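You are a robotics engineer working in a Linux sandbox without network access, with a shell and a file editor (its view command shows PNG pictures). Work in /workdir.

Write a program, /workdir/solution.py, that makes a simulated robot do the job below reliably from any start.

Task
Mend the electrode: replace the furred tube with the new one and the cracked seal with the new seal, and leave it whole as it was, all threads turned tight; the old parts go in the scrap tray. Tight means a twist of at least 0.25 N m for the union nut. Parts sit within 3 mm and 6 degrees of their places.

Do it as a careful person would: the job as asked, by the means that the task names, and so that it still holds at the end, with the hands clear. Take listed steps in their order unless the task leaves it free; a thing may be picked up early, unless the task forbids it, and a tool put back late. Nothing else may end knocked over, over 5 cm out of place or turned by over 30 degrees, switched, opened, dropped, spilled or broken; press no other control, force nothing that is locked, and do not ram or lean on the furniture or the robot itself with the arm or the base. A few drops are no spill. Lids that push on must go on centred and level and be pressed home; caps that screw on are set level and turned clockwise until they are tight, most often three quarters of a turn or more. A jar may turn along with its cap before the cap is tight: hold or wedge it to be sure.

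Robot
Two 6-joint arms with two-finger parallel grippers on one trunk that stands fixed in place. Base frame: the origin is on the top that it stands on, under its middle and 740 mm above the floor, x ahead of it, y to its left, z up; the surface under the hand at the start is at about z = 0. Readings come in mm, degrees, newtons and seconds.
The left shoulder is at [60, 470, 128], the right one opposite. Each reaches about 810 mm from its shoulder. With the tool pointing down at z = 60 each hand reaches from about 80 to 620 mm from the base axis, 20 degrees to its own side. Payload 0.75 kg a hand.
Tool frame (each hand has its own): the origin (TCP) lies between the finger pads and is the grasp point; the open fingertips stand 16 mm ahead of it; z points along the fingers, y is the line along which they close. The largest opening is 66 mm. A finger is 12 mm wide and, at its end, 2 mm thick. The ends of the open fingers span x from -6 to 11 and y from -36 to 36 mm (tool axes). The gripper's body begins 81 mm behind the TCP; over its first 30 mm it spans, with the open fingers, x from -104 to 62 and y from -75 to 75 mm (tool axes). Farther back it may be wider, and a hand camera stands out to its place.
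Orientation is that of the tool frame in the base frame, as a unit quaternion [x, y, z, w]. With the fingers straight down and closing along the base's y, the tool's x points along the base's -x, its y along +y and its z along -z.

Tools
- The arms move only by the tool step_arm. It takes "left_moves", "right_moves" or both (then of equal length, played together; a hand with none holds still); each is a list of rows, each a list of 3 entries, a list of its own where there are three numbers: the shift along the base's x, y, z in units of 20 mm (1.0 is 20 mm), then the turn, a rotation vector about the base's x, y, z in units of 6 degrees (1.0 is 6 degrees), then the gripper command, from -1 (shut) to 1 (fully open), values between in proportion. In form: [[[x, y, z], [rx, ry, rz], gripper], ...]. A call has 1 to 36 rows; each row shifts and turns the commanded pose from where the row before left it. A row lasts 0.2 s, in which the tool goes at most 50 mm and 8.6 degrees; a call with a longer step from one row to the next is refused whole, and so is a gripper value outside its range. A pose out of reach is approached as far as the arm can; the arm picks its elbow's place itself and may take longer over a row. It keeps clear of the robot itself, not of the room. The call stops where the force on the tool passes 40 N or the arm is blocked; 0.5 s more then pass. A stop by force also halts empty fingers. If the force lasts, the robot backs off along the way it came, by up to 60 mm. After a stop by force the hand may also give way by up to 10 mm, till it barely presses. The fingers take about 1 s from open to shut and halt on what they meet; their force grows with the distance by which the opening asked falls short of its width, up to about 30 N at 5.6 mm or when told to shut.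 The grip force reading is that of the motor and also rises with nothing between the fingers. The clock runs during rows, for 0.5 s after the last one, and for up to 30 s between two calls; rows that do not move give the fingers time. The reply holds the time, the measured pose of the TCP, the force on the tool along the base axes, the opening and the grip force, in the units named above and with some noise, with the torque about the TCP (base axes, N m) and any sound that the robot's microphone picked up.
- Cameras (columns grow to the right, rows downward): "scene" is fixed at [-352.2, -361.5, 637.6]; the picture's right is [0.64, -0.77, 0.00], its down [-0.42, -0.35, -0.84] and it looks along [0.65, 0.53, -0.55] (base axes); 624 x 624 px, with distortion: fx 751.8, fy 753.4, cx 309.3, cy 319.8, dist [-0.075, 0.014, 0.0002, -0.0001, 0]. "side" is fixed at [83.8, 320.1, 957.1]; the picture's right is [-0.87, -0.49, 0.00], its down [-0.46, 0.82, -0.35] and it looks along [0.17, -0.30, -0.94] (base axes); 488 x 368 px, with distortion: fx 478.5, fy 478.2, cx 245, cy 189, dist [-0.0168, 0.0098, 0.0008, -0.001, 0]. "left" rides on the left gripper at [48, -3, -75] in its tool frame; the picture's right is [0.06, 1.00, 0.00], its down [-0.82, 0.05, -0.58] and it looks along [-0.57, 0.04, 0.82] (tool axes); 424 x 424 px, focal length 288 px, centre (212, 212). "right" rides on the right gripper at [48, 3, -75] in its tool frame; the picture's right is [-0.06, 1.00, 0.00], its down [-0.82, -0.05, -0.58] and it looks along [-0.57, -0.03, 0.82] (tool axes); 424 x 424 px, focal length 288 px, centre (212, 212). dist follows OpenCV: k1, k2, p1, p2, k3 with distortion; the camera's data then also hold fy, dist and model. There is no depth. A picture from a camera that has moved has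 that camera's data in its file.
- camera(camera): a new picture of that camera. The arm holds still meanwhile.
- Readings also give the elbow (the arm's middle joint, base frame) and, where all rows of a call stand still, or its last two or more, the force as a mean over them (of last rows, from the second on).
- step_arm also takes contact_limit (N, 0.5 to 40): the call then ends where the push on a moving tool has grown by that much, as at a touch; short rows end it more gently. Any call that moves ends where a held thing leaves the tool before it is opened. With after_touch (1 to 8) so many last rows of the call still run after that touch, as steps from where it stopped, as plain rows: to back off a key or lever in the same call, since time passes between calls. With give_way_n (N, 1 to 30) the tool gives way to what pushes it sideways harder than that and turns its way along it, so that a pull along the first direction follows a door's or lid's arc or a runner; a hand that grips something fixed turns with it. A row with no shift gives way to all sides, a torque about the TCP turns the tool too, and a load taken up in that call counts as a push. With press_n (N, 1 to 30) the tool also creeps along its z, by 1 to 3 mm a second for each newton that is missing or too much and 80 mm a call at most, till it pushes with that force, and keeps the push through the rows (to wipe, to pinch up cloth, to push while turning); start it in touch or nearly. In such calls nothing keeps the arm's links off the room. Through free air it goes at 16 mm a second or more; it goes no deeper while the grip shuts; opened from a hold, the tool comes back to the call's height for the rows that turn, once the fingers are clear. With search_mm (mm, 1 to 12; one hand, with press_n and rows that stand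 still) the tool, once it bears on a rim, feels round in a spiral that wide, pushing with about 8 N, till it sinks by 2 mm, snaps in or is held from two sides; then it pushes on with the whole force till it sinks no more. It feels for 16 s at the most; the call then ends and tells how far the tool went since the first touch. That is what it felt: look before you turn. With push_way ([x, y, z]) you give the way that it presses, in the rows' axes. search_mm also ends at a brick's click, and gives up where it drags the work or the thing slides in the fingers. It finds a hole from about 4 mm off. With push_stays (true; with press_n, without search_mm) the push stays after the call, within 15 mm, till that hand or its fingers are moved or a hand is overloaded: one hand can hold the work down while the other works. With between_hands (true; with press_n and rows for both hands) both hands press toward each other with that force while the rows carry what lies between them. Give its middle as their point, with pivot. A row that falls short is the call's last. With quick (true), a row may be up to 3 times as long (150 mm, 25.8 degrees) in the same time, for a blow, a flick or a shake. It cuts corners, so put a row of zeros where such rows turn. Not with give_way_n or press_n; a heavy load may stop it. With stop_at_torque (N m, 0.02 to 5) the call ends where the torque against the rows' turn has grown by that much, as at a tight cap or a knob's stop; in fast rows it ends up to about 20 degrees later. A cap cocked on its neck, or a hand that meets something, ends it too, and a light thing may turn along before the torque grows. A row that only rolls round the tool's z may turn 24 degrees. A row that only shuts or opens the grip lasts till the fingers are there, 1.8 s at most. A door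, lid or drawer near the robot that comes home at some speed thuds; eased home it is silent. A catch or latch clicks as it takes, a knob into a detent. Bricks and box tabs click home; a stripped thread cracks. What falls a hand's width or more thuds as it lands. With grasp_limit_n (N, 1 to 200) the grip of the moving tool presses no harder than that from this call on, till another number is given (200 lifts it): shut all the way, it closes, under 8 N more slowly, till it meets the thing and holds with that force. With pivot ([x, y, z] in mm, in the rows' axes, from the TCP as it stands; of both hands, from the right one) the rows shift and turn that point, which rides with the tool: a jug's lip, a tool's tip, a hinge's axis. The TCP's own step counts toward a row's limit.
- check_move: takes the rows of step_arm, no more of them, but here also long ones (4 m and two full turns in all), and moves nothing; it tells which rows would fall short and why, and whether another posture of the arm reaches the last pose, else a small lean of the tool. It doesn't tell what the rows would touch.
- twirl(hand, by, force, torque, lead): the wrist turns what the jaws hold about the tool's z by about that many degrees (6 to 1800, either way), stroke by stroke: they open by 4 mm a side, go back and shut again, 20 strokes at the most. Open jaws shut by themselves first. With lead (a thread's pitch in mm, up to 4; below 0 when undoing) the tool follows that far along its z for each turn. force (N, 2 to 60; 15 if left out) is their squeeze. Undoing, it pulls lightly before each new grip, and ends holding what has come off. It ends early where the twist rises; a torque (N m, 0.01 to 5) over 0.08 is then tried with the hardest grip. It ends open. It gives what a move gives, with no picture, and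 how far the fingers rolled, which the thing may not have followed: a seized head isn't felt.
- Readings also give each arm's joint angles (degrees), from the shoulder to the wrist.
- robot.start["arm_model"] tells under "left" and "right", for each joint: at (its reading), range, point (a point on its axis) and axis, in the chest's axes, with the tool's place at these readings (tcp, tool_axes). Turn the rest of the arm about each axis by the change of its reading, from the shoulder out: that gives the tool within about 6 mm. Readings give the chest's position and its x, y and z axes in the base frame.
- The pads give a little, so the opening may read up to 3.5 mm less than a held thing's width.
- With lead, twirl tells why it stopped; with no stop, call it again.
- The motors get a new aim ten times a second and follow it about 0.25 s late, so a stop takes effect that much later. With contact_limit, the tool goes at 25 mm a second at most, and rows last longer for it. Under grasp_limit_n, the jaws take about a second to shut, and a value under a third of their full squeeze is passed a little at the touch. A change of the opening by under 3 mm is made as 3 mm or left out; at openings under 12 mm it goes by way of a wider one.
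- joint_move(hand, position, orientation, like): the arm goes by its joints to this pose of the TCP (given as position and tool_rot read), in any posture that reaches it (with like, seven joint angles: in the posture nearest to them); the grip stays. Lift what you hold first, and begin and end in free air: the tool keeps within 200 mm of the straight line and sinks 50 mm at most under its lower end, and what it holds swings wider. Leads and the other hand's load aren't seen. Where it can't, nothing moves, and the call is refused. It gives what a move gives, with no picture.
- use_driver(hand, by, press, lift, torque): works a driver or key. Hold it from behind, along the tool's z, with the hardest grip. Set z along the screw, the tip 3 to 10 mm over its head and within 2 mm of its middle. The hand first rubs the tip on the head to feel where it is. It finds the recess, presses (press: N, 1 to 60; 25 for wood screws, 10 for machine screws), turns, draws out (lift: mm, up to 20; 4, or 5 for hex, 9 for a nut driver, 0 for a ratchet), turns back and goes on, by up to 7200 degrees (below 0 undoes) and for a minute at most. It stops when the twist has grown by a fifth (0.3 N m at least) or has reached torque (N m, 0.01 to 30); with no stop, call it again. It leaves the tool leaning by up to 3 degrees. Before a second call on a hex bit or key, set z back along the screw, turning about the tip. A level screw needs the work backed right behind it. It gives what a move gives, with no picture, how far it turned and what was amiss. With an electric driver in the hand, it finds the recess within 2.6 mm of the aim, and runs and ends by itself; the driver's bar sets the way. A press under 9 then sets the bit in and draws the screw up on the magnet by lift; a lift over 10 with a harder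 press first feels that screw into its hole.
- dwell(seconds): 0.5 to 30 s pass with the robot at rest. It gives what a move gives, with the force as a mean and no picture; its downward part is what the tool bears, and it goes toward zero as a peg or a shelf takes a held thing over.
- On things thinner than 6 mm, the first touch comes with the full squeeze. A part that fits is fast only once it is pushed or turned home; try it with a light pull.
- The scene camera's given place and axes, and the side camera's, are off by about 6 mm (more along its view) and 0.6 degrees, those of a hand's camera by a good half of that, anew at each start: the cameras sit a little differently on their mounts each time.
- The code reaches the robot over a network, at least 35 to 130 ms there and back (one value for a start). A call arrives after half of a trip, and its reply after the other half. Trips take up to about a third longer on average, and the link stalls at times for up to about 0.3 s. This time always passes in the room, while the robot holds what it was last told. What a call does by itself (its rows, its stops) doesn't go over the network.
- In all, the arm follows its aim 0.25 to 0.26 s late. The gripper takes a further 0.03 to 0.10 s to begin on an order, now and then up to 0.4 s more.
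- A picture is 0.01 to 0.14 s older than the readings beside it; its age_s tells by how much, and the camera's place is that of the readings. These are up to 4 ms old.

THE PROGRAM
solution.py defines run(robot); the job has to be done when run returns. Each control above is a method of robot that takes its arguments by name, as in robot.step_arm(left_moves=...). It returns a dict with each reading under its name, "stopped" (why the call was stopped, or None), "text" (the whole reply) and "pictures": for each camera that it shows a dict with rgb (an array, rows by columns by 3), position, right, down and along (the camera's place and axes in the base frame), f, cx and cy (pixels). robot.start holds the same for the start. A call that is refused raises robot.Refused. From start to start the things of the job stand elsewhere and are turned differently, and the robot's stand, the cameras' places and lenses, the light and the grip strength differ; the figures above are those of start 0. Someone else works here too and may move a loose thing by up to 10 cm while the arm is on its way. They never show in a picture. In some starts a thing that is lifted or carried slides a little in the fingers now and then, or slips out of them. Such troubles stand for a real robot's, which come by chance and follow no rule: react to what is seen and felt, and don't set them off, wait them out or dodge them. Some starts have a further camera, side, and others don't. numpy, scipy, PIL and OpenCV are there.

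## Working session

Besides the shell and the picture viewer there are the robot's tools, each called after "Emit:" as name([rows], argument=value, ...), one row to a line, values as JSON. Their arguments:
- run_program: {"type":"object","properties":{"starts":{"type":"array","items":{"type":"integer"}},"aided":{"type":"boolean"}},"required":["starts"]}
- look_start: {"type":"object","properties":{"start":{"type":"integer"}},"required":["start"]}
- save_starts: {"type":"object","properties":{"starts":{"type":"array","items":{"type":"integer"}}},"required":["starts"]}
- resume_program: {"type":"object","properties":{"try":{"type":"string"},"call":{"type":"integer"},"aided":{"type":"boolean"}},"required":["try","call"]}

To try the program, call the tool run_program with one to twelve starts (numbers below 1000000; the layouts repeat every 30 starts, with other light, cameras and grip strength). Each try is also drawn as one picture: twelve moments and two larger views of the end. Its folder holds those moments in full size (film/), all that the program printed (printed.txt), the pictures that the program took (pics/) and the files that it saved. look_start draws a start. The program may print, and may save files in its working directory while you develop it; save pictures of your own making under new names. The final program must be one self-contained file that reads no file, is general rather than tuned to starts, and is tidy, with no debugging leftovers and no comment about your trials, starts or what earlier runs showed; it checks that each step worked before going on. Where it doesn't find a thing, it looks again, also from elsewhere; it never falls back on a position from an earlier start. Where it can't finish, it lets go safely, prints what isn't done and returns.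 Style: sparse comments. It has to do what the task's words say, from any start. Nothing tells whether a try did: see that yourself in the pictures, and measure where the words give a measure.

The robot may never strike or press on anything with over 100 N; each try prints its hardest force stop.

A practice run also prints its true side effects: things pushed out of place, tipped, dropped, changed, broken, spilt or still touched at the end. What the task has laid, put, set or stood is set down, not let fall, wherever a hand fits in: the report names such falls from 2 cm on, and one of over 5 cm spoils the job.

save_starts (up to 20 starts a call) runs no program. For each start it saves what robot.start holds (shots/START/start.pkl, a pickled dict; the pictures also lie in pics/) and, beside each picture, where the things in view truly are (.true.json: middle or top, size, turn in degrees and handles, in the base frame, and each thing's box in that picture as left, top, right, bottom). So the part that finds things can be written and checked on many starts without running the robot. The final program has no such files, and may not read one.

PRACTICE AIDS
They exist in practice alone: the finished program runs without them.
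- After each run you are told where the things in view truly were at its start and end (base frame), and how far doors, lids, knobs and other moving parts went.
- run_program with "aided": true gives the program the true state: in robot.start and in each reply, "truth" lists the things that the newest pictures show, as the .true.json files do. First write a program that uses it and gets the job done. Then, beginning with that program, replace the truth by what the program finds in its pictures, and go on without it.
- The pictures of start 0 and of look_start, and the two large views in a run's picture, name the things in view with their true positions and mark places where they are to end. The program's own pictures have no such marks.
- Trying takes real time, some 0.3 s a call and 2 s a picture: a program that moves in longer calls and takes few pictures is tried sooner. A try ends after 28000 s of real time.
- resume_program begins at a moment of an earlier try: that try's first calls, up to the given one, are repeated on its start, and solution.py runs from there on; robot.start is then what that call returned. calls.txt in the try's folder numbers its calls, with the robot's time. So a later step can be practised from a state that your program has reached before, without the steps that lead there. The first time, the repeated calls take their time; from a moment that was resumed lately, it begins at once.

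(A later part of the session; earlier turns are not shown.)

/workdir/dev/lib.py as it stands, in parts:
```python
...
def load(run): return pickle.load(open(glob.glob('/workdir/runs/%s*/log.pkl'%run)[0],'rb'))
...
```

```bash
cd /workdir && cat src/g_job.py
```

```text
# ---------------------------------------------------------------- the job

# Heights of a part's foot above the table.
HEAD_SEAT, TUBE_SEAT, SEAL_SEAT, PLATE, RAILS, TRAY_FLOOR = 66, 40, 82, 5.8, 14, 4
NUT_TRAVEL, NUT_GRIP, CLEAR, OVER_ELECTRODE = 7, 110, 140, 215
SEAL_PLACE = -50
TIGHT = 0.42

ELECTRODE_HEAD = Part('head', HEAD, 19.2, 200, 81.5, 13, 2)
UNION_NUT = Part('union nut', NUT, 47.2, 200, 0, 0, 5)
FURRED_TUBE = Part('furred tube', OLD_TUBE, 7.8, 200, 60, 11, 5)
CRACKED_SEAL = Part('cracked seal', OLD_SEAL, 34.3, 8, 3.3, 13, 1.6)
FRESH_TUBE = Part('new tube', NEW_TUBE, 7.8, 200, 58, 11, 5)
FRESH_SEAL = Part('new seal', NEW_SEAL, 34.3, 8, 3.3, 13, 1.6)


class Job:
    def __init__(self, robot):
        self.link = Link(robot)
        self.hands = [Hand(self.link, 'left'), Hand(self.link, 'right')]
        self.holder, self.stand = Site('holder', HOLDER), Site('stand', STAND)
        self.rest, self.tray = Site('rest', REST), Site('tray', TRAY)
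        self.active = self.held = self.main = None

    # -------- looking

    def park(self, hand, radius=240, swing=35):
        side = np.sign(hand.shoulder[1])
        hand.jump(tool_pose(hand.shoulder * [1, 1, 0] + radius * toward(-swing * side) + 320 * UP, -swing * side))

    def fixed_views(self):
        names = [name for name in self.link.robot.start['pictures'] if name not in ('left', 'right')]
        return [View(self.link.call('camera', camera=name)['pictures'][name]) for name in names]

    def more_views(self):
        for (radius, swing), hand in itertools.product(((240, 35), (330, 50), (280, 75), (400, 80)), self.hands):
            self.park(hand, radius, swing)
            yield hand.look()
            self.park(hand)

    def find(self, site, views):
        best = 0.0, None
        for view in itertools.chain(views, self.more_views()):
            solids = site.fixed + [s for group in site.loose.values() for s in group]
            best = max(best, view.search(solids, (280, 0), 480), key=lambda b: b[0])
            note('find', site.name, best[0])
            if best[0] > 0.7:
                break
        if best[0] < 0.5:
            raise Trouble(f'the {site.name} was not found')
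        site.T, site.errors = best[1], {}

    def survey(self):
        self.holder.put(ELECTRODE_HEAD, HEAD_SEAT)
        self.stand.put(FRESH_TUBE, PLATE)
        for hand in self.hands:
            self.park(hand)
            if not hand.calibrate():
                self.park(hand, 280, 75)
                hand.calibrate()
                self.park(hand)
        views = self.fixed_views()
        for site in (self.holder, self.stand, self.tray, self.rest):
            self.find(site, views)
        for hand in self.hands:
            self.park(hand)
        self.stand.put(FRESH_SEAL, RAILS, SEAL_PLACE, play=10)
        self.main = self.plan(ELECTRODE_HEAD, [self.holder.at(CLEAR), self.rest.at(CLEAR)]).hand

    def occluders(self, view):
        """Finds the held part in the picture, and gives what it hides."""
        if not self.held:
            return []
        self.held.check()
        scrap = self.held.part in (FURRED_TUBE, CRACKED_SEAL)
        through = self.holder.loose.get(FRESH_TUBE, []) if self.held.part is FRESH_SEAL else []
        if not scrap and not self.held.refit(view, placed(through, inv(view.T) @ self.holder.T)):
            raise Trouble(f'the {self.held.part.name} is not seen in the fingers')
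        return hiding(self.held.part.solids, inv(self.held.hand.mount) @ self.held.G, 4 if scrap else 1)

    def sight(self, site):
        """Corrects the active hand's pose by the fixture in its picture; a first close look also places the fixture."""
        hand, known = self.active, self.active in site.errors
        if known:
            hand.error = np.r_[hand.error[:3], site.errors[hand][3:]]
        view = hand.look()
        others, solids = self.occluders(view), placed(site.solids(), inv(site.T))

        def fit(W, shift, turn, reach=0):
            return view.fit_solids(inv(view.T) @ W, solids, others, [shift] * 3 + [turn] * 3, reach=reach)

        # A glimpse of the fixture tells where the hand is, but not how it leans.
        glimpse = known and len(view.edges(placed(site.solids(), inv(view.T)), others)[0]) < 140
        fits = [fit(site.T, 6, 0.12 if glimpse else 2)]
        if glimpse and fits[0][1] < 0.7:
            fits.append(fit(site.T, 6, 0.12, 24))
        elif not known or fits[0][1] < 0.7:
            places = [view.on_level(fit(site.T, 9, 3, 60)[0], 0)]
            if not known:
                places.append(view.search(solids, site.middle(), 90, others)[1])
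            for W, tilt in itertools.product(places, ((0, 0, 0), (3, 0, 0), (-3, 0, 0), (0, 3, 0), (0, -3, 0))):
                fits.append(fit(W @ pose(rv=tilt), 9, 3, 12))
        T, share, count = max(fits, key=lambda f: f[1] * f[2] * (1.2 if known and f is fits[0] else 1))
        if share < 0.5 or count < 25:
            note('lost', [(round(f[1], 2), f[2]) for f in fits])
            raise Trouble(f'lost sight of the {site.name}')
        if not site.errors:
            eye, level = view.T[:3, 3] * [1, 1, 0], pose(rv=(0, 0, bearing((view.T @ T)[:3, 0])))
            site.T = pose(eye - (level @ inv(T))[:3, 3] * [1, 1, 0]) @ level
        hand.correct(view, site.T @ inv(T))
        if not glimpse:
            site.errors[hand] = hand.error
        note('sight', site.name, 'g' if glimpse else len(fits), share, count, hand.error, self.held.foot() - site.at(0) if self.held else '', seen(self))
        return view

    # -------- moving

    def plan(self, part, feet, least=0, hands=None):
        """The hand and the tilt with which a part is best brought to these places, well within reach."""
        def merit(grasp):
            spare = min(grasp.hand.spare_reach(grasp.tool(foot)) for foot in feet)
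            return min(spare, 45) + 0.5 * min(spare, 75) - grasp.tilt * (0.5 + grasp.tilt / 40)

        return max((Grasp(hand, part, tilt) for tilt in range(least, 40) for hand in hands or self.hands), key=merit)

    def clearance(self, hand, T, opening, sites):
        points = hand.bulk(T, opening)
        return min(solid.distance(points) for site in sites for solid in site.solids())

    def use(self, hand):
        if self.active not in (None, hand):
            self.rise()
            self.park(self.active)
        self.active = hand

    def headroom(self):
        """The least height of the tool at which it and its load pass over everything."""
        hang = self.held.G[2, 3] if self.held else 16
        return max(hang, 16) + (OVER_ELECTRODE - 16 if ELECTRODE_HEAD in self.holder.loose else CLEAR)

    def rise(self):
        now = self.active.pose()
        if now[2, 3] < self.headroom() - 5:
            self.active.glide(raised(now, self.headroom() - now[2, 3]), speed=14)

    def travel(self, goal):
        self.rise()
        self.active.glide(raised(goal, max(self.headroom() - goal[2, 3], 0)))
        if goal[2, 3] < self.headroom():
            self.active.glide(goal, speed=14)

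    def arrive(self, site, goal, back):
        """Brings the tool to where it is drawn back from the goal along its axis, and looks."""
        hand = self.active
        hand.error = site.errors.get(hand, hand.error)
        hand.bias, hand.friction = BIAS, FRICTION
        view_pose = goal @ pose((0, 0, -back))
        if hand not in site.errors:
            far = max(self.headroom() - view_pose[2, 3], 0)
            self.travel(view_pose @ pose((0.25 * (back + far), 0, -far)))
            self.sight(site)
            return False
        self.travel(view_pose)
        return self.sight(site)

    def approach(self, site, goal_of, back):
        while not (view := self.arrive(site, goal_of(), back)):
            pass
        return view

    def take(self, grasp, site, where):
        """Grips a part that has the pose where; the tool starts above it."""
        hand, part = self.active, grasp.part
        goal = where @ inv(grasp.G)
        hand.glide(raised(goal, 40), raised(goal, 12), speed=10)
        self.sight(site)
        hand.grip = part.width + 16
        hand.glide(goal, speed=4)
        for _ in range(4):
            hand.settle(goal, part.pad, across=1.3, height=1.0)
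            if norm(hand.miss(goal, part.pad)[:3]) > 4:
                continue
            hand.relax()
            hand.set_grip(0, min(part.force, 12))
            miss = hand.miss(goal, part.pad)
            note('took', part.name, hand.width(), hand.read('grasp_force'), miss, seen(self))
            if abs(miss[2]) < part.margin:
                break
            hand.set_grip(part.width + 16)
        else:
            raise Trouble(f'the hand does not come to the {part.name}')
        if part.force > 12:
            hand.set_grip(0, part.force)
        grasp.G = inv(hand.pose()) @ where
        grasp.G[1, 3] -= apply(grasp.G, (0, 0, part.height))[1]
        grasp.check()
        self.held = grasp
        site.loose.pop(part, None)

    def lower(self, site, seat, offset=(0, 0, 0), step=4.0):
        """Lowers the held part step by step along the fixture's axis, until it goes no deeper."""
        grasp, stalls = self.held, 0
        while stalls < 2:
            z = grasp.foot()[2]
            goal = max(z - step - 2 * stalls, seat - 1.5)
            self.active.glide(grasp.tool(site.at(goal) + offset), speed=4)
            note('lower', grasp.foot() - site.at(0), lean(grasp.pose()), np.array(self.active.read('ft_force')), seen(self))
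            if grasp.foot()[2] < seat + 0.8:
                break
            stalls = stalls + 1 if grasp.foot()[2] > z - 0.7 else 0
        return grasp.foot()[2]

    def line_up(self, site, z, offset=(0, 0, 0), across=0.7):
        grasp, hand = self.held, self.active
        for _ in range(3):
            hand.settle(grasp.tool(site.at(z) + offset), grasp.G[:3, 3], across=across, height=2)
            self.sight(site)
            if norm((grasp.foot() - site.at(z) - offset)[:2]) < across + 0.5 and lean(grasp.pose()) < 2.5:
                break

    def insert(self, site, entry, seat, slack):
        """Lines the held part up with its foot at the entry's height, and lowers it to its seat."""
        grasp, hand = self.held, self.active
        for k in range(4):
            offset = toward(120 * k) * min(k, 1)
            hand.glide(grasp.tool(site.at(entry) + offset), speed=6)
            self.sight(site)
            self.line_up(site, entry, offset)
            if self.lower(site, seat, offset) < seat + slack:
                return
            hand.send([], still=3, press_n=5, search_mm=4, push_way=[0, 0, -1])
            note('SEARCH', grasp.foot() - site.at(0), extra(self.link.last), seen(self))
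            if grasp.foot()[2] < seat + slack:
                return
        raise Trouble(f'the {grasp.part.name} does not go into the {site.name}')

    def let_go(self, opening=OPEN):
        self.active.relax()
        self.active.set_grip(self.held.part.width + 8, 200)
        self.held = None
        if opening > self.active.grip:
            self.active.set_grip(opening)

    def upright(self, site, z, y=0):
        return standing(site.at(z, y), self.active.outward(site.at(z, y)))

    # -------- the union nut

    def onto_nut(self):
        self.use(self.main)
        hand, holder = self.main, self.holder

        def at(z):
            return tool_pose(holder.at(z), hand.outward(holder.at(z)))

        hand.set_grip(OPEN)
        self.approach(holder, lambda: at(NUT_GRIP), OVER_ELECTRODE - NUT_GRIP)
        hand.jump(at(OVER_ELECTRODE))
        hand.glide(at(OVER_ELECTRODE - 20), at(135), speed=12)
        self.sight(holder)
        hand.glide(at(NUT_GRIP), speed=6)
        hand.settle(at(NUT_GRIP))
        hand.relax()

    def grip_nut(self, twist):
        hand = self.main
        hand.roll(twist)
        hand.set_grip(0)
        if abs(hand.width() - UNION_NUT.width) > 3.5:
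            raise Trouble('the union nut is not in the fingers')

    def place_nut(self, rise):
        self.holder.loose = {ELECTRODE_HEAD: placed(NUT, pose((0, 0, HEAD_SEAT + rise))) + placed(SHANK, pose((0, 0, HEAD_SEAT)))}

    def nut_rise(self, expected):
        """Looks how far the nut stands above its tight place."""
        hand, holder = self.main, self.holder
        hand.roll(0)
        hand.glide(tool_pose(holder.at(140), hand.outward(holder.at(0)), 12), speed=10)
        self.place_nut(expected)
        view = self.sight(holder)
        fits = []
        for rise in (0, 2.5, 5, 7):
            T = inv(view.T) @ holder.T @ pose((0, 0, HEAD_SEAT + rise))
            others = placed(HOLDER + placed(SHANK, pose((0, 0, HEAD_SEAT))), inv(view.T) @ holder.T)
            fits.append(view.fit_solids(T, NUT, others, (0.2, 0.2, 4, 0.2, 0.2, 0.01), frame=T, step=1.2))
        rise = (view.T @ max(fits, key=lambda f: f[1])[0])[2, 3] - HEAD_SEAT
        note('nut', rise, [round(f[1], 2) for f in fits], seen(self, 'nut'))
        self.place_nut(rise)
        return rise

    def undo_nut(self):
        hand = self.main
        self.onto_nut()
        for _ in range(5):
            self.grip_nut(-160)
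            hand.roll(160)
            hand.set_grip(OPEN)
        self.nut_rise(NUT_TRAVEL)

    def tighten_nut(self):
        hand = self.main
        self.onto_nut()
        for stroke in range(8):
            self.grip_nut(160)
            stopped = hand.roll(-140, 22 if stroke < 3 else 12, stop_at_torque=0.25)
            note('stroke', stopped, hand.twist(), np.array(hand.read('torque')), extra(self.link.last), seen(self, 'nut'))
            for _ in range(5 * stopped):
                if hand.read('torque')[2] < TIGHT:
                    hand.roll(hand.twist() - 6)
                    note('nip', hand.twist(), np.array(hand.read('torque')), np.array(hand.read('ft_force')), extra(self.link.last))
            tight = hand.read('torque')[2] >= TIGHT
            hand.relax()
            hand.set_grip(OPEN)
            if tight:
                break
        self.nut_rise(0)
        self.rise()
        self.park(hand)

    # -------- the head

    def head_grasp(self):
        self.use(self.main)
        return self.plan(ELECTRODE_HEAD, [self.holder.at(131)], 12, [self.main])

    def park_head(self):
        grasp, hand, holder, rest = self.head_grasp(), self.main, self.holder, self.rest
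        self.take(grasp, holder, self.upright(holder, HEAD_SEAT))
        hand.glide(grasp.tool(holder.at(90)), speed=5)
        hand.glide(grasp.tool(holder.at(CLEAR)), speed=10)
        holder.put(FURRED_TUBE, TUBE_SEAT, play=2)
        holder.put(CRACKED_SEAL, SEAL_SEAT)
        self.approach(rest, lambda: grasp.tool(rest.at(31)), 30)
        self.insert(rest, 31, PLATE, 3)
        self.let_go()
        rest.put(ELECTRODE_HEAD, PLATE, play=3)

    def look_at_rest(self):
        self.use(self.main)
        grasp = self.head_grasp()
        self.approach(self.rest, lambda: grasp.tool(self.rest.at(31)), 20)

    def return_head(self):
        grasp, hand, holder, rest = self.head_grasp(), self.main, self.holder, self.rest
        hand.set_grip(OPEN)
        view = self.approach(rest, lambda: grasp.tool(rest.at(PLATE)), 45)
        where = self.spot(view, ELECTRODE_HEAD, self.upright(rest, PLATE), (1.5, 1.5, 0.3, 2, 2, 0.01), rest)
        self.take(grasp, rest, where)
        hand.glide(grasp.tool(rest.at(40)), speed=5)
        self.approach(holder, lambda: grasp.tool(holder.at(131)), 14)
        hand.glide(grasp.tool(holder.at(132)), speed=6)
        self.line_up(holder, 131)
        if self.lower(holder, 92, step=7) > 96:
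            raise Trouble('the head does not go over the tube')
        self.insert(holder, 91, HEAD_SEAT, 2.5)
        self.let_go()
        self.place_nut(NUT_TRAVEL)

    def spot(self, view, part, guess, sigma, site, reach=0):
        """The pose of a loose part in a close view."""
        others = [s for other, group in site.loose.items() if other is not part for s in group]
        others = placed(others if part is FRESH_SEAL else site.fixed + others, inv(view.T) @ site.T)
        T = inv(view.T) @ guess
        T, share, count = view.showing(part.solids).fit_solids(T, part.solids, others, sigma, frame=T, reach=reach, step=1.5)
        note('spot', part.name, share, count, (view.T @ T)[:3, 3] - site.at(0), lean(view.T @ T), seen(self))
        if share < 0.5:
            raise Trouble(f'the {part.name} is not where it was')
        W = view.T @ T
        return standing(W[:3, 3], self.active.outward(W[:3, 3]), W[:3, 2])

    # -------- the old parts

    def over_tray(self):
        """Looks at the tray from above it, until it is seen to stay where it is."""
        hand, tray = self.active, self.tray
        for _ in range(4):
            middle = tray.at(12)
            self.travel(tool_pose(middle, hand.outward(middle), 25) @ pose((0, 0, -215)))
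            view = hand.look()
            quality, T = view.search(TRAY, middle, 130, self.occluders(view))
            note('tray', quality, T[:3, 3] if quality else '', seen(self, 'tray'))
            if quality < 0.4:
                raise Trouble('lost sight of the tray')
            tray.T = T
            if norm(tray.at(12) - middle) < 20:
                return

    def tube_lay(self, hand):
        """The heading and the place in the tray at which this hand lays the tube down."""
        tray = self.tray
        outward = hand.outward(tray.at(0))
        off = (bearing(tray.T[:3, 1]) - outward + 90) % 180 - 90
        heading = outward + off - np.clip(off, -20, 20)

        def room(x):
            T = tool_pose(apply(tray.T, (x, 0, 30)) - 25 * toward(heading), heading, 35)
            return self.clearance(hand, T, 20, (self.stand, self.holder, self.rest))

        return heading, max((-16, 16), key=room)

    def scrap_tube(self):
        holder, tray = self.holder, self.tray
        grasp = self.plan(FURRED_TUBE, [holder.at(TUBE_SEAT), tray.at(0) * 0.9 + holder.at(0) * 0.1])
        hand = grasp.hand
        self.use(hand)
        hand.set_grip(OPEN)
        self.approach(holder, lambda: grasp.tool(holder.at(TUBE_SEAT)), 55)
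        self.take(grasp, holder, self.upright(holder, TUBE_SEAT))
        hand.glide(grasp.tool(holder.at(95)), speed=8)
        self.over_tray()
        heading, self.tube_side = self.tube_lay(hand)
        end = apply(tray.T, (self.tube_side, 0, TRAY_FLOOR + 3)) + 42 * toward(heading)

        def tool(angle, tilt, lift):
            pad = end + FURRED_TUBE.height * (UP * np.cos(np.radians(angle)) - toward(heading) * np.sin(np.radians(angle)))
            return tool_pose(pad + lift * UP, heading, tilt) @ pose(-FURRED_TUBE.pad)

        tilts = range(max(grasp.tilt + 15, 28), 60)
        tilt = next((t for t in tilts if hand.spare_reach(tool(t - grasp.tilt, t, 10)) > 25), 60)
        first = tilt - grasp.tilt
        hand.glide(tool(first, tilt, 70) @ pose((0, 0, -30)), tool(first, tilt, 15))
        hand.glide(*[tool(angle, tilt, -3) for angle in np.linspace(first, 78, 6)], speed=5)
        note('laid', hand.width(), hand.pose()[:3, 3], tool(78, tilt, -3)[:3, 3], seen(self, 'furred', 'tray'))
        grasp.check()
        self.let_go(0)
        hand.glide(hand.pose() @ pose((0, 0, -50)), speed=10)

    def scrap_seal(self):
        holder, tray = self.holder, self.tray
        grasp = self.plan(CRACKED_SEAL, [holder.at(SEAL_SEAT), tray.at(0) * 0.9 + holder.at(0) * 0.1])
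        hand = grasp.hand
        self.use(hand)
        hand.set_grip(OPEN)
        self.approach(holder, lambda: grasp.tool(holder.at(SEAL_SEAT)), 50)
        self.take(grasp, holder, self.upright(holder, SEAL_SEAT))
        hand.glide(grasp.tool(holder.at(100)), speed=5)
        old = tray.T
        self.over_tray()
        side = -np.sign(self.tube_side * (old[:3, 0] @ tray.T[:3, 0]))
        place = min((apply(tray.T, (9 * side, y, TRAY_FLOOR)) for y in (-20, 20)), key=lambda p: norm(p - hand.shoulder))
        hand.glide(grasp.tool(place + 45 * UP))
        hand.glide(grasp.tool(place + 2 * UP), speed=5)
        note('laid', hand.width(), grasp.foot(), seen(self, 'cracked', 'furred', 'tray'))
        grasp.check()
        self.let_go(0)
        hand.glide(raised(hand.pose(), 40), speed=10)

    # -------- the new parts

    def fit_tube(self):
        holder, stand = self.holder, self.stand
        grasp = self.plan(FRESH_TUBE, [holder.at(70), stand.at(PLATE)])
        hand = grasp.hand
        self.use(hand)
        hand.set_grip(OPEN)
        self.approach(stand, lambda: grasp.tool(stand.at(PLATE)), 60)
        self.take(grasp, stand, self.upright(stand, PLATE))
        hand.glide(grasp.tool(stand.at(35)), speed=6)
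        self.approach(holder, lambda: grasp.tool(holder.at(92)), 14)
        hand.glide(grasp.tool(holder.at(95)), speed=6)
        self.line_up(holder, 93, across=1.5)
        self.insert(holder, 70, TUBE_SEAT, 4)
        self.let_go()
        holder.put(FRESH_TUBE, TUBE_SEAT, play=2)
        hand.glide(raised(hand.pose(), 50), speed=10)
        self.spot(self.sight(holder), FRESH_TUBE, self.upright(holder, TUBE_SEAT), (0.5, 0.5, 5, 2, 2, 0.01), holder)

    def resting(self, view, W):
        """A ring's pose W, slid along the line of sight until the ring lies on what is under it."""
        rim = np.array([15 * toward(a) for a in range(0, 360, 10)])
        ray = W[:3, 3] - view.T[:3, 3]
        for z in np.arange(22, -1, -0.25):
            T = pose(ray * (z - W[2, 3]) / ray[2]) @ W
            if headway(placed(self.stand.fixed, self.stand.T), apply(T, rim)) <= 0:
                break
        return T

    def spot_seal(self, view, guess):
        for sigma, reach in (((8, 8, 4, 8, 8, 0.01), 60), ((2, 2, 0.1, 8, 8, 0.01), 0)):
            guess = self.resting(view, self.spot(view, FRESH_SEAL, guess, sigma, self.stand, reach))
        note('rests', guess[:3, 3] - self.stand.at(0), lean(guess))
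        return guess

    def best_heading(self, grasp, where):
        """The ring's pose, turned about its axis so that the fingers have room."""
        hand, foot = grasp.hand, where[:3, 3]

        def merit(turn):
            T = grasp.tool(foot, hand.outward(foot) + turn, where[:3, 2])
            points = hand.bulk(T, grasp.part.width + 16)
            room = min(self.clearance(hand, T, grasp.part.width + 16, (self.holder, self.tray)), points[:, 2].min() + 3,
                       headway(placed(self.stand.fixed, self.stand.T), points) + 3,
                       placed(STAND, self.stand.T)[1].distance(points))
            return 10 * min(room, 3) + min(hand.spare_reach(T), 50) - abs(turn) / 6

        return standing(foot, hand.outward(foot) + max(range(-90, 91, 15), key=merit), where[:3, 2])

    def fit_seal(self):
        holder, stand = self.holder, self.stand
        grasp = self.plan(FRESH_SEAL, [holder.at(86), stand.at(RAILS, SEAL_PLACE)])
        hand = grasp.hand
        self.use(hand)
        hand.set_grip(OPEN)
        view = self.approach(stand, lambda: grasp.tool(stand.at(RAILS, SEAL_PLACE)), 70)
        where = self.best_heading(grasp, self.spot_seal(view, self.upright(stand, RAILS, SEAL_PLACE)))
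        note('heading', bearing(where[:3, 0]), hand.outward(where[:3, 3]), grasp.tilt)
        self.take(grasp, stand, where)
        hand.glide(raised(hand.pose(), 20), speed=6)
        self.approach(holder, lambda: grasp.tool(holder.at(132)), 14)
        hand.glide(grasp.tool(holder.at(134)), speed=6)
        self.line_up(holder, 133, across=2)
        self.insert(holder, 88, SEAL_SEAT, 1.8)
        self.let_go()
        holder.put(FRESH_SEAL, SEAL_SEAT, play=2)
        hand.glide(raised(hand.pose(), 20), speed=6)
        self.spot(self.sight(holder), FRESH_SEAL, self.upright(holder, SEAL_SEAT), (3, 3, 3, 6, 6, 0.01), holder)
```

```bash
cd /workdir && cat dev/dbg.py dev/rp.py dev/tr.py dev/lib.py; ls runs | tail -30
```

```text
import pickle as _pk, os as _os, traceback as _tb
LOG=[]; NOTES=[]
_call=Link.call
def _logged(self,name,**kw):
    r=_call(self,name,**kw)
    d=dict(r); LOG.append((name,kw,d))
    if r.get('stopped'): note('STOP',name,r['stopped'])
    return r
Link.call=_logged
def note(*a):
    NOTES.append('%d '%len(LOG)+' '.join(str(np.round(x,2).tolist()) if isinstance(x,(np.ndarray,float,np.floating)) else str(x) for x in a))
def extra(r): return [l for l in r['text'].split('\n') if not l.startswith(('left_','right_','chest','clock','left joints','right joints'))]
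def truth(r,*names):
    return ['%s %s t%s'%(t['name'].split()[-1] if 'new' not in t['name'] else t['name'],t['centre'],t.get('tilt')) for t in r.get('truth',[]) if 'centre' in t and any(n in t['name'] for n in names)]
def draw(view, solids, others=(), scale=2, crop=(0,0,424,300)):
    P,n,ch=view.edges(solids,others)
    im=cv2.resize((255*(view.rgb/255.)**0.75).astype(np.uint8),None,fx=scale,fy=scale,interpolation=cv2.INTER_CUBIC)
    if len(P):
        uv=view.pixels(P); sh,w=view.match(uv,n,ch,2)
        for p,s_,w_ in zip((uv+0.5)*scale-0.5,sh,w):
            cv2.circle(im,(int(p[0]*16),int(p[1]*16)),14,(255,255,0) if w_>0.3 and abs(s_)<1 else (255,0,255),-1,cv2.LINE_AA,4)
    if crop: im=im[crop[1]*scale:crop[3]*scale,crop[0]*scale:crop[2]*scale]
    return np.ascontiguousarray(im[...,::-1])
_fs=View.fit_solids
DRAW=True
def _fit_solids(self,T,solids,others,*a,**k):
    r=_fs(self,T,solids,others,*a,**k)
    if DRAW:
        _fit_solids.n+=1
        im=draw(self,placed(solids,r[0]),others,crop=(0,0,424,300) if self.rgb.shape[0]==424 else None)
        cv2.putText(im,'%d %.2f %d'%(len(LOG),r[1],r[2]),(5,30),0,0.9,(0,255,255),2)
        cv2.imwrite('fit_%04d_%03d.jpg'%(len(LOG),_fit_solids.n),im)
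    return r
_fit_solids.n=0
View.fit_solids=_fit_solids
def wrapped(f):
    def run(robot):
        try: f(robot)
        except Exception: note(_tb.format_exc()); print(_tb.format_exc()[-600:])
        finally:
            _pk.dump([('start',{},robot.start)]+LOG,open('log.pkl','wb')); open('notes.txt','w').write('\n'.join(NOTES)+'\n')
    return run
from lib import *
class Stop(BaseException): pass
class Replay:
    class Refused(Exception): pass
    def __init__(s,log,stop): s.log,s.i,s.stop=log,0,stop; s.start=log[0][2]; s.last=s.start
    def __getattr__(s,name):
        def f(**kw):
            if name=='camera':
                s.i+=1
                while s.i<len(s.log) and s.log[s.i][0]!='camera':
                    s.i+=1
            elif s.i+1<len(s.log) and s.log[s.i+1][0]!='camera': s.i+=1
            else: return s.last
            if s.i>s.stop or s.i>=len(s.log): raise Stop()
            r=s.log[s.i][2]
            if name!='camera': s.last=r
            return r
        return f
def old(run):
    """Namespace of the program as it ran."""
    src=open(glob.glob('/workdir/runs/%s*/solution.py'%run)[0]).read().replace('DRAW=True','DRAW=False')
    ns={'__name__':'old'}; exec(compile(src,'old','exec'),ns); return ns
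def states(run,stop=10**6):
    """The job's state at each picture of a hand camera, by replaying the program that ran."""
    import copy
    ns=old(run); log=load(run); R=Replay(log,stop); out={}; jobs=[]
    J=ns['Job']; init=J.__init__
    def keep(self,robot): init(self,robot); jobs.append(self)
    J.__init__=keep
    look=ns['Hand'].look
    def look2(self):
        v=look(self)
        if jobs:
            job=jobs[0]; link=job.link; robot=link.robot; link.robot=None
            out[R.i]=(copy.deepcopy(job,{id(link.last):link.last}),copy.deepcopy(v)); link.robot=robot
        return v
    ns['Hand'].look=look2
    cwd=os.getcwd(); os.chdir('/tmp')
    try: ns['run'](R)
    except Stop: pass
    os.chdir(cwd)
    return out,ns
def renew(job,v):
    """Gives the objects the classes of the present code."""
    v.__class__=View; job.__class__=Job
    for h in job.hands: h.__class__=Hand
    for n in ('holder','stand','rest','tray'):
        s=getattr(job,n); s.__class__=Site
        for x in s.fixed+[y for g in s.loose.values() for y in g]: x.__class__=Solid
    if job.held: job.held.__class__=Grasp
    return job,v
from lib import *
np.set_printoptions(precision=1,suppress=True,linewidth=250)
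run,name,a,b=sys.argv[1],sys.argv[2],int(sys.argv[3]),int(sys.argv[4])
log=load(run)
class RB: start=log[0][2]
link=Link(RB); L=Hand(link,name); cmd=L.reading()
for i,(n,kw,r) in enumerate(log[1:b+1],1):
    if 'left_position' in r: link.last=r
    for row in kw.get(name+'_moves',[]): cmd=moved(cmd,np.r_[np.array(row[0])*20,np.array(row[1])*6])
    if n=='joint_move' and kw['hand']==name: cmd=pose(kw['position'],Rot.from_quat(kw['orientation']).as_rotvec(degrees=True))
    if r.get('stopped') or 'out of reach' in r['text']: cmd=L.reading()
    if i>=a:
        q=L.joints(L.reading())
        if n=='camera': print(i,'camera',kw['camera'])
        else: print(i,len(kw.get(name+'_moves',[])),L.reading()[:3,3],'q',q,'e',np.array2string(L.joints(cmd)-q,precision=2),'F',np.array(L.read('ft_force')),L.width(),L.read('grasp_force'),[(t['name'][-5:],t['centre'],t['tilt']) for t in r.get('truth',[]) if 'centre' in t and any(k in t['name'] for k in sys.argv[5:])],r.get('stopped') or '',[l for l in extra(r) if 'stops so far' not in l] or '')
import glob,pickle,sys,os
for _f in sorted(glob.glob('/workdir/src/*.py')): exec(compile(open(_f).read(),_f,'exec'))
exec(open('/workdir/dev/dbg.py').read())
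View.fit_solids=_fs
def tile(ims, cols, out='/workdir/v/m.png'):
    h = max(i.shape[0] for i in ims); w = max(i.shape[1] for i in ims)
    cols = min(cols, len(ims))
    W = np.zeros((h * ((len(ims) + cols - 1) // cols), w * cols, 3), np.uint8)
    for k, i in enumerate(ims): W[k // cols * h:k // cols * h + i.shape[0], k % cols * w:k % cols * w + i.shape[1]] = i
    cv2.imwrite(out, W)
def load(run): return pickle.load(open(glob.glob('/workdir/runs/%s*/log.pkl'%run)[0],'rb'))
def fmask(v):
    m=np.zeros((424,424),np.uint8)
    cv2.fillPoly(m,[np.array([(0,190),(135,130),(140,190),(65,424),(0,424)]),np.array([(424,175),(285,130),(280,195),(360,424),(424,424)])],1)
    v.blind=m>0
def scatter(x,y,c=None,title='',size=(480,400)):
    im=np.full((size[1],size[0],3),255,np.uint8)
    (x0,x1),(y0,y1)=np.percentile(x,[0.5,99.5]),np.percentile(y,[0.5,99.5])
    c=np.zeros(len(x)) if c is None else (c-c.min())/(np.ptp(c)+1e-9)
    col=cv2.applyColorMap((c*255).astype(np.uint8)[:,None],cv2.COLORMAP_JET)[:,0]
    px=lambda a,b:(int(30+(a-x0)/(x1-x0)*(size[0]-40)),int(size[1]-25-(b-y0)/(y1-y0)*(size[1]-50)))
    cv2.line(im,px(0,y0),px(0,y1),(0,0,0)); cv2.line(im,px(x0,0),px(x1,0),(0,0,0))
    for a,b,k in zip(x,y,col): cv2.circle(im,px(a,b),1,k.tolist(),-1)
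    cv2.putText(im,'%s x %.2f..%.2f y %.2f..%.2f'%(title,x0,x1,y0,y1),(5,15),0,0.5,(0,0,0))
    return im
014_start0
015_start0
016_start0
017_start0
018_start0
019_start0
019_start11
020_start0
020_start11
021_start0
021_start11
022_start1
022_start10
022_start13
022_start2
022_start5
022_start8
023_start10
024_start1
024_start32
024_start33
024_start34
024_start36
024_start37
024_start39
024_start40
024_start44
024_start49
024_start51
024_start54
```

```bash
cd /workdir && for s in 32 36; do echo "#### $s"; sed -n '/===== fit_seal/,/===== return_head/p' runs/024_start$s/notes.txt | grep -v '^ ' | cut -c1-260 | head -60; done
```

```text
#### 32
165 ===== fit_seal 234.1
169 sight stand g 0.91 67 [4.87, 1.4, 1.0, 0.25, 1.8, 1.42]  tube[310, 150, 83] t0 seal[290, -60, 17] t0 nut[399, 383, 31] t0
169 spot new seal 0.95 124 [1.27, -47.38, 15.4] 0.88 tube[310, 150, 83] t0 seal[290, -60, 17] t0 nut[399, 383, 31] t0
169 spot new seal 0.95 125 [1.6, -48.24, 14.02] 0.64 tube[310, 150, 83] t0 seal[290, -60, 17] t0 nut[399, 383, 31] t0
169 rests [1.6, -48.25, 14.0] 0.64
169 heading -66.36 -66.36 17
171 sight stand g 0.86 37 [5.38, 1.52, 1.63, 0.26, 1.8, 1.43]  tube[310, 150, 83] t0 seal[290, -60, 17] t0 nut[399, 383, 31] t0
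176 took new seal 34.2 7.6 [-1.01, 1.28, -2.31, -0.1, -0.45, 0.35] tube[310, 150, 83] t0 seal[291, -60, 17] t0 nut[399, 383, 31] t0
180 took new seal 34.2 9.0 [-0.75, 1.97, -2.11, -0.14, -0.29, 0.32] tube[310, 150, 83] t0 seal[290, -60, 17] t0 nut[399, 383, 31] t0
185 took new seal 34.4 6.4 [-0.99, -0.33, -1.3, -0.59, -0.56, 0.37] tube[310, 150, 83] t0 seal[291, -60, 17] t0 nut[399, 383, 31] t0
189 held 1 1.0 [-0.32, 0.12, -0.09, -0.34, -0.32, 0.01]
189 sight holder 1 0.85 159 [1.24, 1.78, 0.97, -0.16, 1.48, 0.87] [-0.41, 0.56, 145.4] seal[310, 150, 148] t1
191 held 1 1.0 [-0.01, -0.01, -0.01, -0.01, -0.12, 0.0]
191 sight holder 1 0.83 160 [0.98, 1.52, 0.58, -0.15, 1.34, 0.75] [1.01, -0.69, 133.32] seal[312, 149, 136] t1
193 held 1 0.91 [0.55, -0.02, -0.9, 0.54, 1.17, -0.02]
193 sight holder 6 0.69 133 [1.8, 0.72, 0.7, 0.47, 1.65, 1.27] [1.27, -0.33, 87.57] seal[312, 149, 89] t2
199 held 1 0.94 [0.31, -0.02, -0.53, 0.37, 3.12, -0.02]
199 sight holder 6 0.69 127 [2.45, 0.77, 0.99, 0.46, 1.89, 1.31] [0.44, -0.16, 88.17] seal[311, 149, 90] t3
201 held 1 0.94 [0.02, 0.0, -0.06, -0.06, 0.78, 0.0]
201 sight holder 6 0.64 134 [2.9, 1.08, 0.58, 0.71, 2.01, 1.42] [0.69, 0.21, 88.21] seal[311, 150, 90] t0
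202 lower [0.24, -0.24, 84.82] 0.31 [7.3, -9.0, 2.3] seal[311, 149, 86] t4
203 lower [0.43, -0.48, 84.32] 0.56 [-3.2, 4.5, 12.1] seal[311, 149, 86] t4
204 lower [0.43, -0.58, 84.32] 0.56 [-3.9, 4.5, 11.0] seal[311, 149, 86] t4
205 SEARCH [-6.9, 5.73, 81.23] ['the left tool went since the first touch: [-7.7, 6.7, -3.0]'] seal[308, 150, 86] t2
206 STOP step_arm stopped in row 1 (left hand): the held thing left the tool; the commanded pose is now the measured one
206 Traceback (most recent call last):
<run_path>.Trouble: stopped in row 1 (left hand): the held thing left the tool; the commanded pose is now the measured one

#### 36
171 ===== fit_seal 233.9
175 sight stand g 0.84 65 [1.84, -0.21, 0.33, -1.6, -1.55, -0.93]  tube[110, 100, 83] t0 seal[90, -112, 17] t0 nut[200, 332, 31] t0
175 spot new seal 0.85 111 [1.76, -49.42, 15.3] 0.2 tube[110, 100, 83] t0 seal[90, -112, 17] t0 nut[200, 332, 31] t0
175 spot new seal 0.84 110 [1.8, -50.39, 14.01] 1.15 tube[110, 100, 83] t0 seal[90, -112, 17] t0 nut[200, 332, 31] t0
175 rests [1.79, -50.23, 14.25] 1.15
175 heading -86.26 -86.26 16
177 sight stand g 0.86 49 [1.88, -0.05, 1.0, -1.58, -1.56, -0.96]  tube[110, 100, 83] t0 seal[90, -112, 17] t0 nut[200, 332, 31] t0
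183 took new seal 34.3 7.0 [-0.12, 0.39, -1.72, -0.72, 0.01, -0.14] tube[110, 100, 83] t0 seal[90, -112, 17] t0 nut[200, 332, 31] t0
187 took new seal 34.3 5.8 [-0.42, -0.22, 0.88, -0.72, 0.03, 0.02] tube[110, 100, 83] t0 seal[90, -112, 17] t0 nut[200, 332, 31] t0
191 held 1 1.0 [-0.19, 0.0, -0.16, 0.89, -0.39, -0.03]
191 sight holder 1 0.79 190 [0.83, -1.13, 0.57, -0.93, -2.33, -0.44] [0.39, 1.81, 147.12] seal[111, 103, 150] t1
193 held 1 0.98 [0.06, -0.02, -0.14, 0.03, 0.12, -0.0]
193 sight holder 1 0.84 198 [1.2, -1.35, 0.5, -0.89, -2.18, -0.46] [0.71, -1.55, 133.67] seal[111, 99, 137] t1
195 held 1 0.92 [1.21, -0.12, -1.96, -0.24, 1.51, 0.01]
195 sight holder 1 0.83 175 [0.92, -2.12, 0.51, -0.13, -1.98, -0.74] [-1.2, 0.71, 89.18] seal[109, 100, 91] t1
197 held 1 0.93 [0.22, -0.03, -0.51, 0.39, 0.6, -0.01]
197 sight holder 1 0.78 161 [0.7, -2.06, 0.97, -0.0, -2.09, -0.64] [0.31, 0.08, 90.32] seal[111, 99, 91] t1
198 lower [0.0, 0.04, 86.91] 0.31 [1.7, -8.5, 1.4] seal[110, 99, 88] t2
199 lower [-0.72, -0.78, 86.2] 0.27 [-1.2, -0.3, 15.3] seal[110, 99, 87] t1
200 lower [-0.3, -1.98, 86.49] 0.69 [-0.5, 1.1, 17.3] seal[110, 97, 88] t1
201 lower [-0.17, -2.28, 86.38] 1.11 [-1.4, 1.2, 21.6] seal[110, 97, 88] t3
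202 SEARCH [0.62, -2.58, 86.68] ['the left tool went since the first touch: [1.2, 0.2, 0.2]'] seal[111, 100, 85] t1
204 held 6 0.84 [3.21, 0.11, 2.94, -0.61, 0.12, 0.02]
204 sight holder 6 0.69 133 [0.33, -4.89, 0.28, 2.24, -2.21, -0.81] [0.15, 0.28, 84.39] seal[111, 103, 87] t1
215 held 1 0.94 [-0.72, 0.03, 0.7, -0.08, 0.0, 0.0]
215 sight holder 1 0.8 147 [0.25, -1.62, 1.29, 0.38, -2.48, -0.55] [3.51, 2.61, 89.92] seal[114, 104, 93] t3
226 held 1 0.96 [0.05, 0.05, 0.1, -0.66, 0.16, 0.02]
226 sight holder 1 0.8 148 [0.76, -1.92, 1.01, 0.32, -2.51, -0.58] [3.06, 1.31, 87.31] seal[114, 102, 90] t0
237 held 1 0.96 [-0.19, -0.01, 0.25, 0.18, -0.52, -0.01]
237 sight holder 1 0.8 148 [0.86, -1.6, 0.86, 0.24, -2.52, -0.57] [2.86, 1.02, 87.77] seal[113, 102, 91] t1
238 lower [3.17, 0.96, 84.99] 0.54 [-0.3, 6.6, 5.0] seal[114, 102, 88] t0
239 lower [3.02, -0.48, 84.57] 1.0 [1.4, -0.9, 10.9] seal[113, 101, 88] t1
240 lower [3.09, -0.52, 84.07] 1.06 [0.6, -2.9, 9.8] seal[113, 101, 88] t2
241 SEARCH [-0.78, 1.8, 82.67] ['the left tool went since the first touch: [-4.5, 2.2, -1.5]'] seal[109, 103, 88] t8
246 sight holder 1 0.78 162 [1.97, -3.27, 1.3, 0.19, -1.56, -0.61]  tube[110, 100, 83] t0 seal[105, 107, 86] t15 nut[200, 332, 31] t0
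246 spot new seal 0.92 87 [-3.78, 5.02, 84.13] 12.7 tube[110, 100, 83] t0 seal[105, 107, 86] t15 nut[200, 332, 31] t0
246 ===== return_head 337.1
```

```bash
cd /workdir && for s in 1 40; do echo "#### $s"; sed -n '/===== fit_seal/,/===== return_head/p' runs/024_start$s/notes.txt | grep -v '^ ' | sed 's/ tube\[[^]]*\] t[0-9]*//; s/ nut\[[^]]*\] t[0-9]*//' | cut -c1-200 | head -20; done; echo '#### 36'; sed -n '/===== return_head/,$p' runs/024_start36/notes.txt | grep -v '^ ' | cut -c1-200; echo '#### 44'; tail -22 runs/024_start44/notes.txt | grep -v '^ '| cut -c1-200;  echo '#### 54'; tail -22 runs/024_start54/notes.txt | cut -c1-200; cat runs/024_start40/*.true.json 2>/dev/null | head -5; ls runs/024_start40 | head -8
```

```text
#### 1
170 ===== fit_seal 222.3
174 sight stand g 0.58 42 [3.13, -1.32, -5.86, -0.16, -3.69, -2.21]  seal[147, -51, 14] t19
174 spot new seal 0.95 127 [7.09, -39.35, 13.74] 18.11 seal[147, -51, 14] t19
174 spot new seal 0.86 115 [7.64, -40.49, 10.53] 17.28 seal[147, -51, 14] t19
174 rests [7.55, -40.28, 11.25] 17.28
174 heading -78.55 -79.87 4
176 sight stand g 0.7 56 [1.35, 1.37, -7.2, -0.16, -3.71, -2.25]  seal[147, -51, 14] t19
180 took new seal 41.0 7.5 [-0.01, 0.29, 0.36, -0.45, 0.42, 0.24] seal[147, -51, 14] t19
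180 Traceback (most recent call last):
<run_path>.Trouble: the new seal is not in the fingers

#### 40
159 ===== fit_seal 221.8
163 sight stand g 0.83 39 [6.8, -1.88, -10.19, 0.72, 1.1, 0.83]  seal[140, -62, 17] t0
163 spot new seal 0.72 98 [2.38, -56.01, 6.43] 7.26 seal[140, -62, 17] t0
163 spot new seal 0.41 54 [1.36, -53.39, 15.87] 10.41 seal[140, -62, 17] t0
163 Traceback (most recent call last):
<run_path>.Trouble: the new seal is not where it was

#### 36
246 ===== return_head 337.1
251 sight rest 1 0.9 219 [1.26, 0.37, 0.1, -0.07, -2.19, -0.15]  tube[110, 100, 83] t0 seal[105, 107, 86] t15 nut[200, 332, 31] t0
251 spot head 0.91 117 [0.16, -0.94, 5.85] 0.84 tube[110, 100, 83] t0 seal[105, 107, 86] t15 nut[200, 332, 31] t0
253 sight rest 1 0.91 204 [1.11, 0.08, 0.61, 0.23, -2.29, -0.3]  tube[110, 100, 83] t0 seal[105, 107, 86] t15 nut[200, 332, 31] t0
276 took head 19.0 9.5 [4.43, -6.0, -4.03, 1.12, 1.19, 9.36] tube[110, 100, 83] t0 seal[105, 107, 86] t15 nut[200, 332, 31] t0
297 Traceback (most recent call last):
<run_path>.Trouble: the hand does not come to the head

#### 44
234 held 1 0.91 [-1.26, -0.16, -0.34, -0.01, -1.22, -0.0]
234 lost [(0.95, 19)]
234 Traceback (most recent call last):
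<run_path>.Trouble: lost sight of the holder

#### 54
95 took furred tube 7.7 20.2 [0.04, 0.07, -1.12, 0.43, 0.11, 0.13] tube[140, -162, 49] t0 seal[140, -212, 17] t0 nut[251, 233, 31] t0
101 tray 0.69 [149.6, -309.33, 0.0] tray[152, -301, 13] t0
103 Traceback (most recent call last):
  File "solution.py", line 1319, in run
    try: f(robot)
         ~^^^^^^^
  File "solution.py", line 1347, in run
    note('=====',step.__name__,job.link.last['clock']); step()
                                                        ~~~~^^
  File "solution.py", line 1187, in scrap_tube
    hand.glide(*[tool(angle, tilt, -3) for angle in np.linspace(first, 78, 6)], speed=5)
    ~~~~~~~~~~^^^^^^^^^^^^^^^^^^^^^^^^^^^^^^^^^^^^^^^^^^^^^^^^^^^^^^^^^^^^^^^^^^^^^^^^^^
  File "solution.py", line 583, in glide
    return self.send(aims, **options)
           ~~~~~~~~~^^^^^^^^^^^^^^^^^
  File "solution.py", line 538, in send
    return self.play(rows + [[[0, 0, 0], [0, 0, 0], grip]] * still, **options)
           ~~~~~~~~~^^^^^^^^^^^^^^^^^^^^^^^^^^^^^^^^^^^^^^^^^^^^^^^^^^^^^^^^^^
  File "solution.py", line 564, in play
    raise Trouble(reply['stopped'] or 'a place is out of reach')
<run_path>.Trouble: a place is out of reach

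calls.txt
film
film.png
fit_0006_001.jpg
fit_0006_002.jpg
fit_0006_003.jpg
fit_0006_004.jpg
fit_0006_005.jpg
```

```bash
cd /workdir && python - <<'E'
import json,glob
f=sorted(glob.glob('shots/1/pics/*.true.json'))
for t in json.load(open(f[-1])) if isinstance(json.load(open(f[-1])),list) else [json.load(open(f[-1]))]:
    print(str(t)[:260])
E
ls runs/024_start40/fit_01[6-9]* runs/024_start1/fit_01[6-9]* | tail -20
```

```text
{'time_s': 0.0, 'things': [{'name': 'new tube', 'centre': [140.0, -12.0, 49.0], 'size': [9.0, 9.0, 85.0], 'yaw': -90.0, 'tilt': 0, 'foot_top_z': [6.0, 91.0], 'box': [245, 237, 247, 248]}, {'name': 'new seal', 'centre': [147.0, -51.0, 14.0], 'size': [35.0, 35.0
runs/024_start1/fit_0170_132.jpg
runs/024_start1/fit_0170_133.jpg
runs/024_start1/fit_0174_134.jpg
runs/024_start1/fit_0174_135.jpg
runs/024_start1/fit_0174_136.jpg
runs/024_start1/fit_0174_137.jpg
runs/024_start1/fit_0176_138.jpg
runs/024_start1/fit_0176_139.jpg
runs/024_start40/fit_0163_179.jpg
runs/024_start40/fit_0163_180.jpg
runs/024_start40/fit_0163_181.jpg
```

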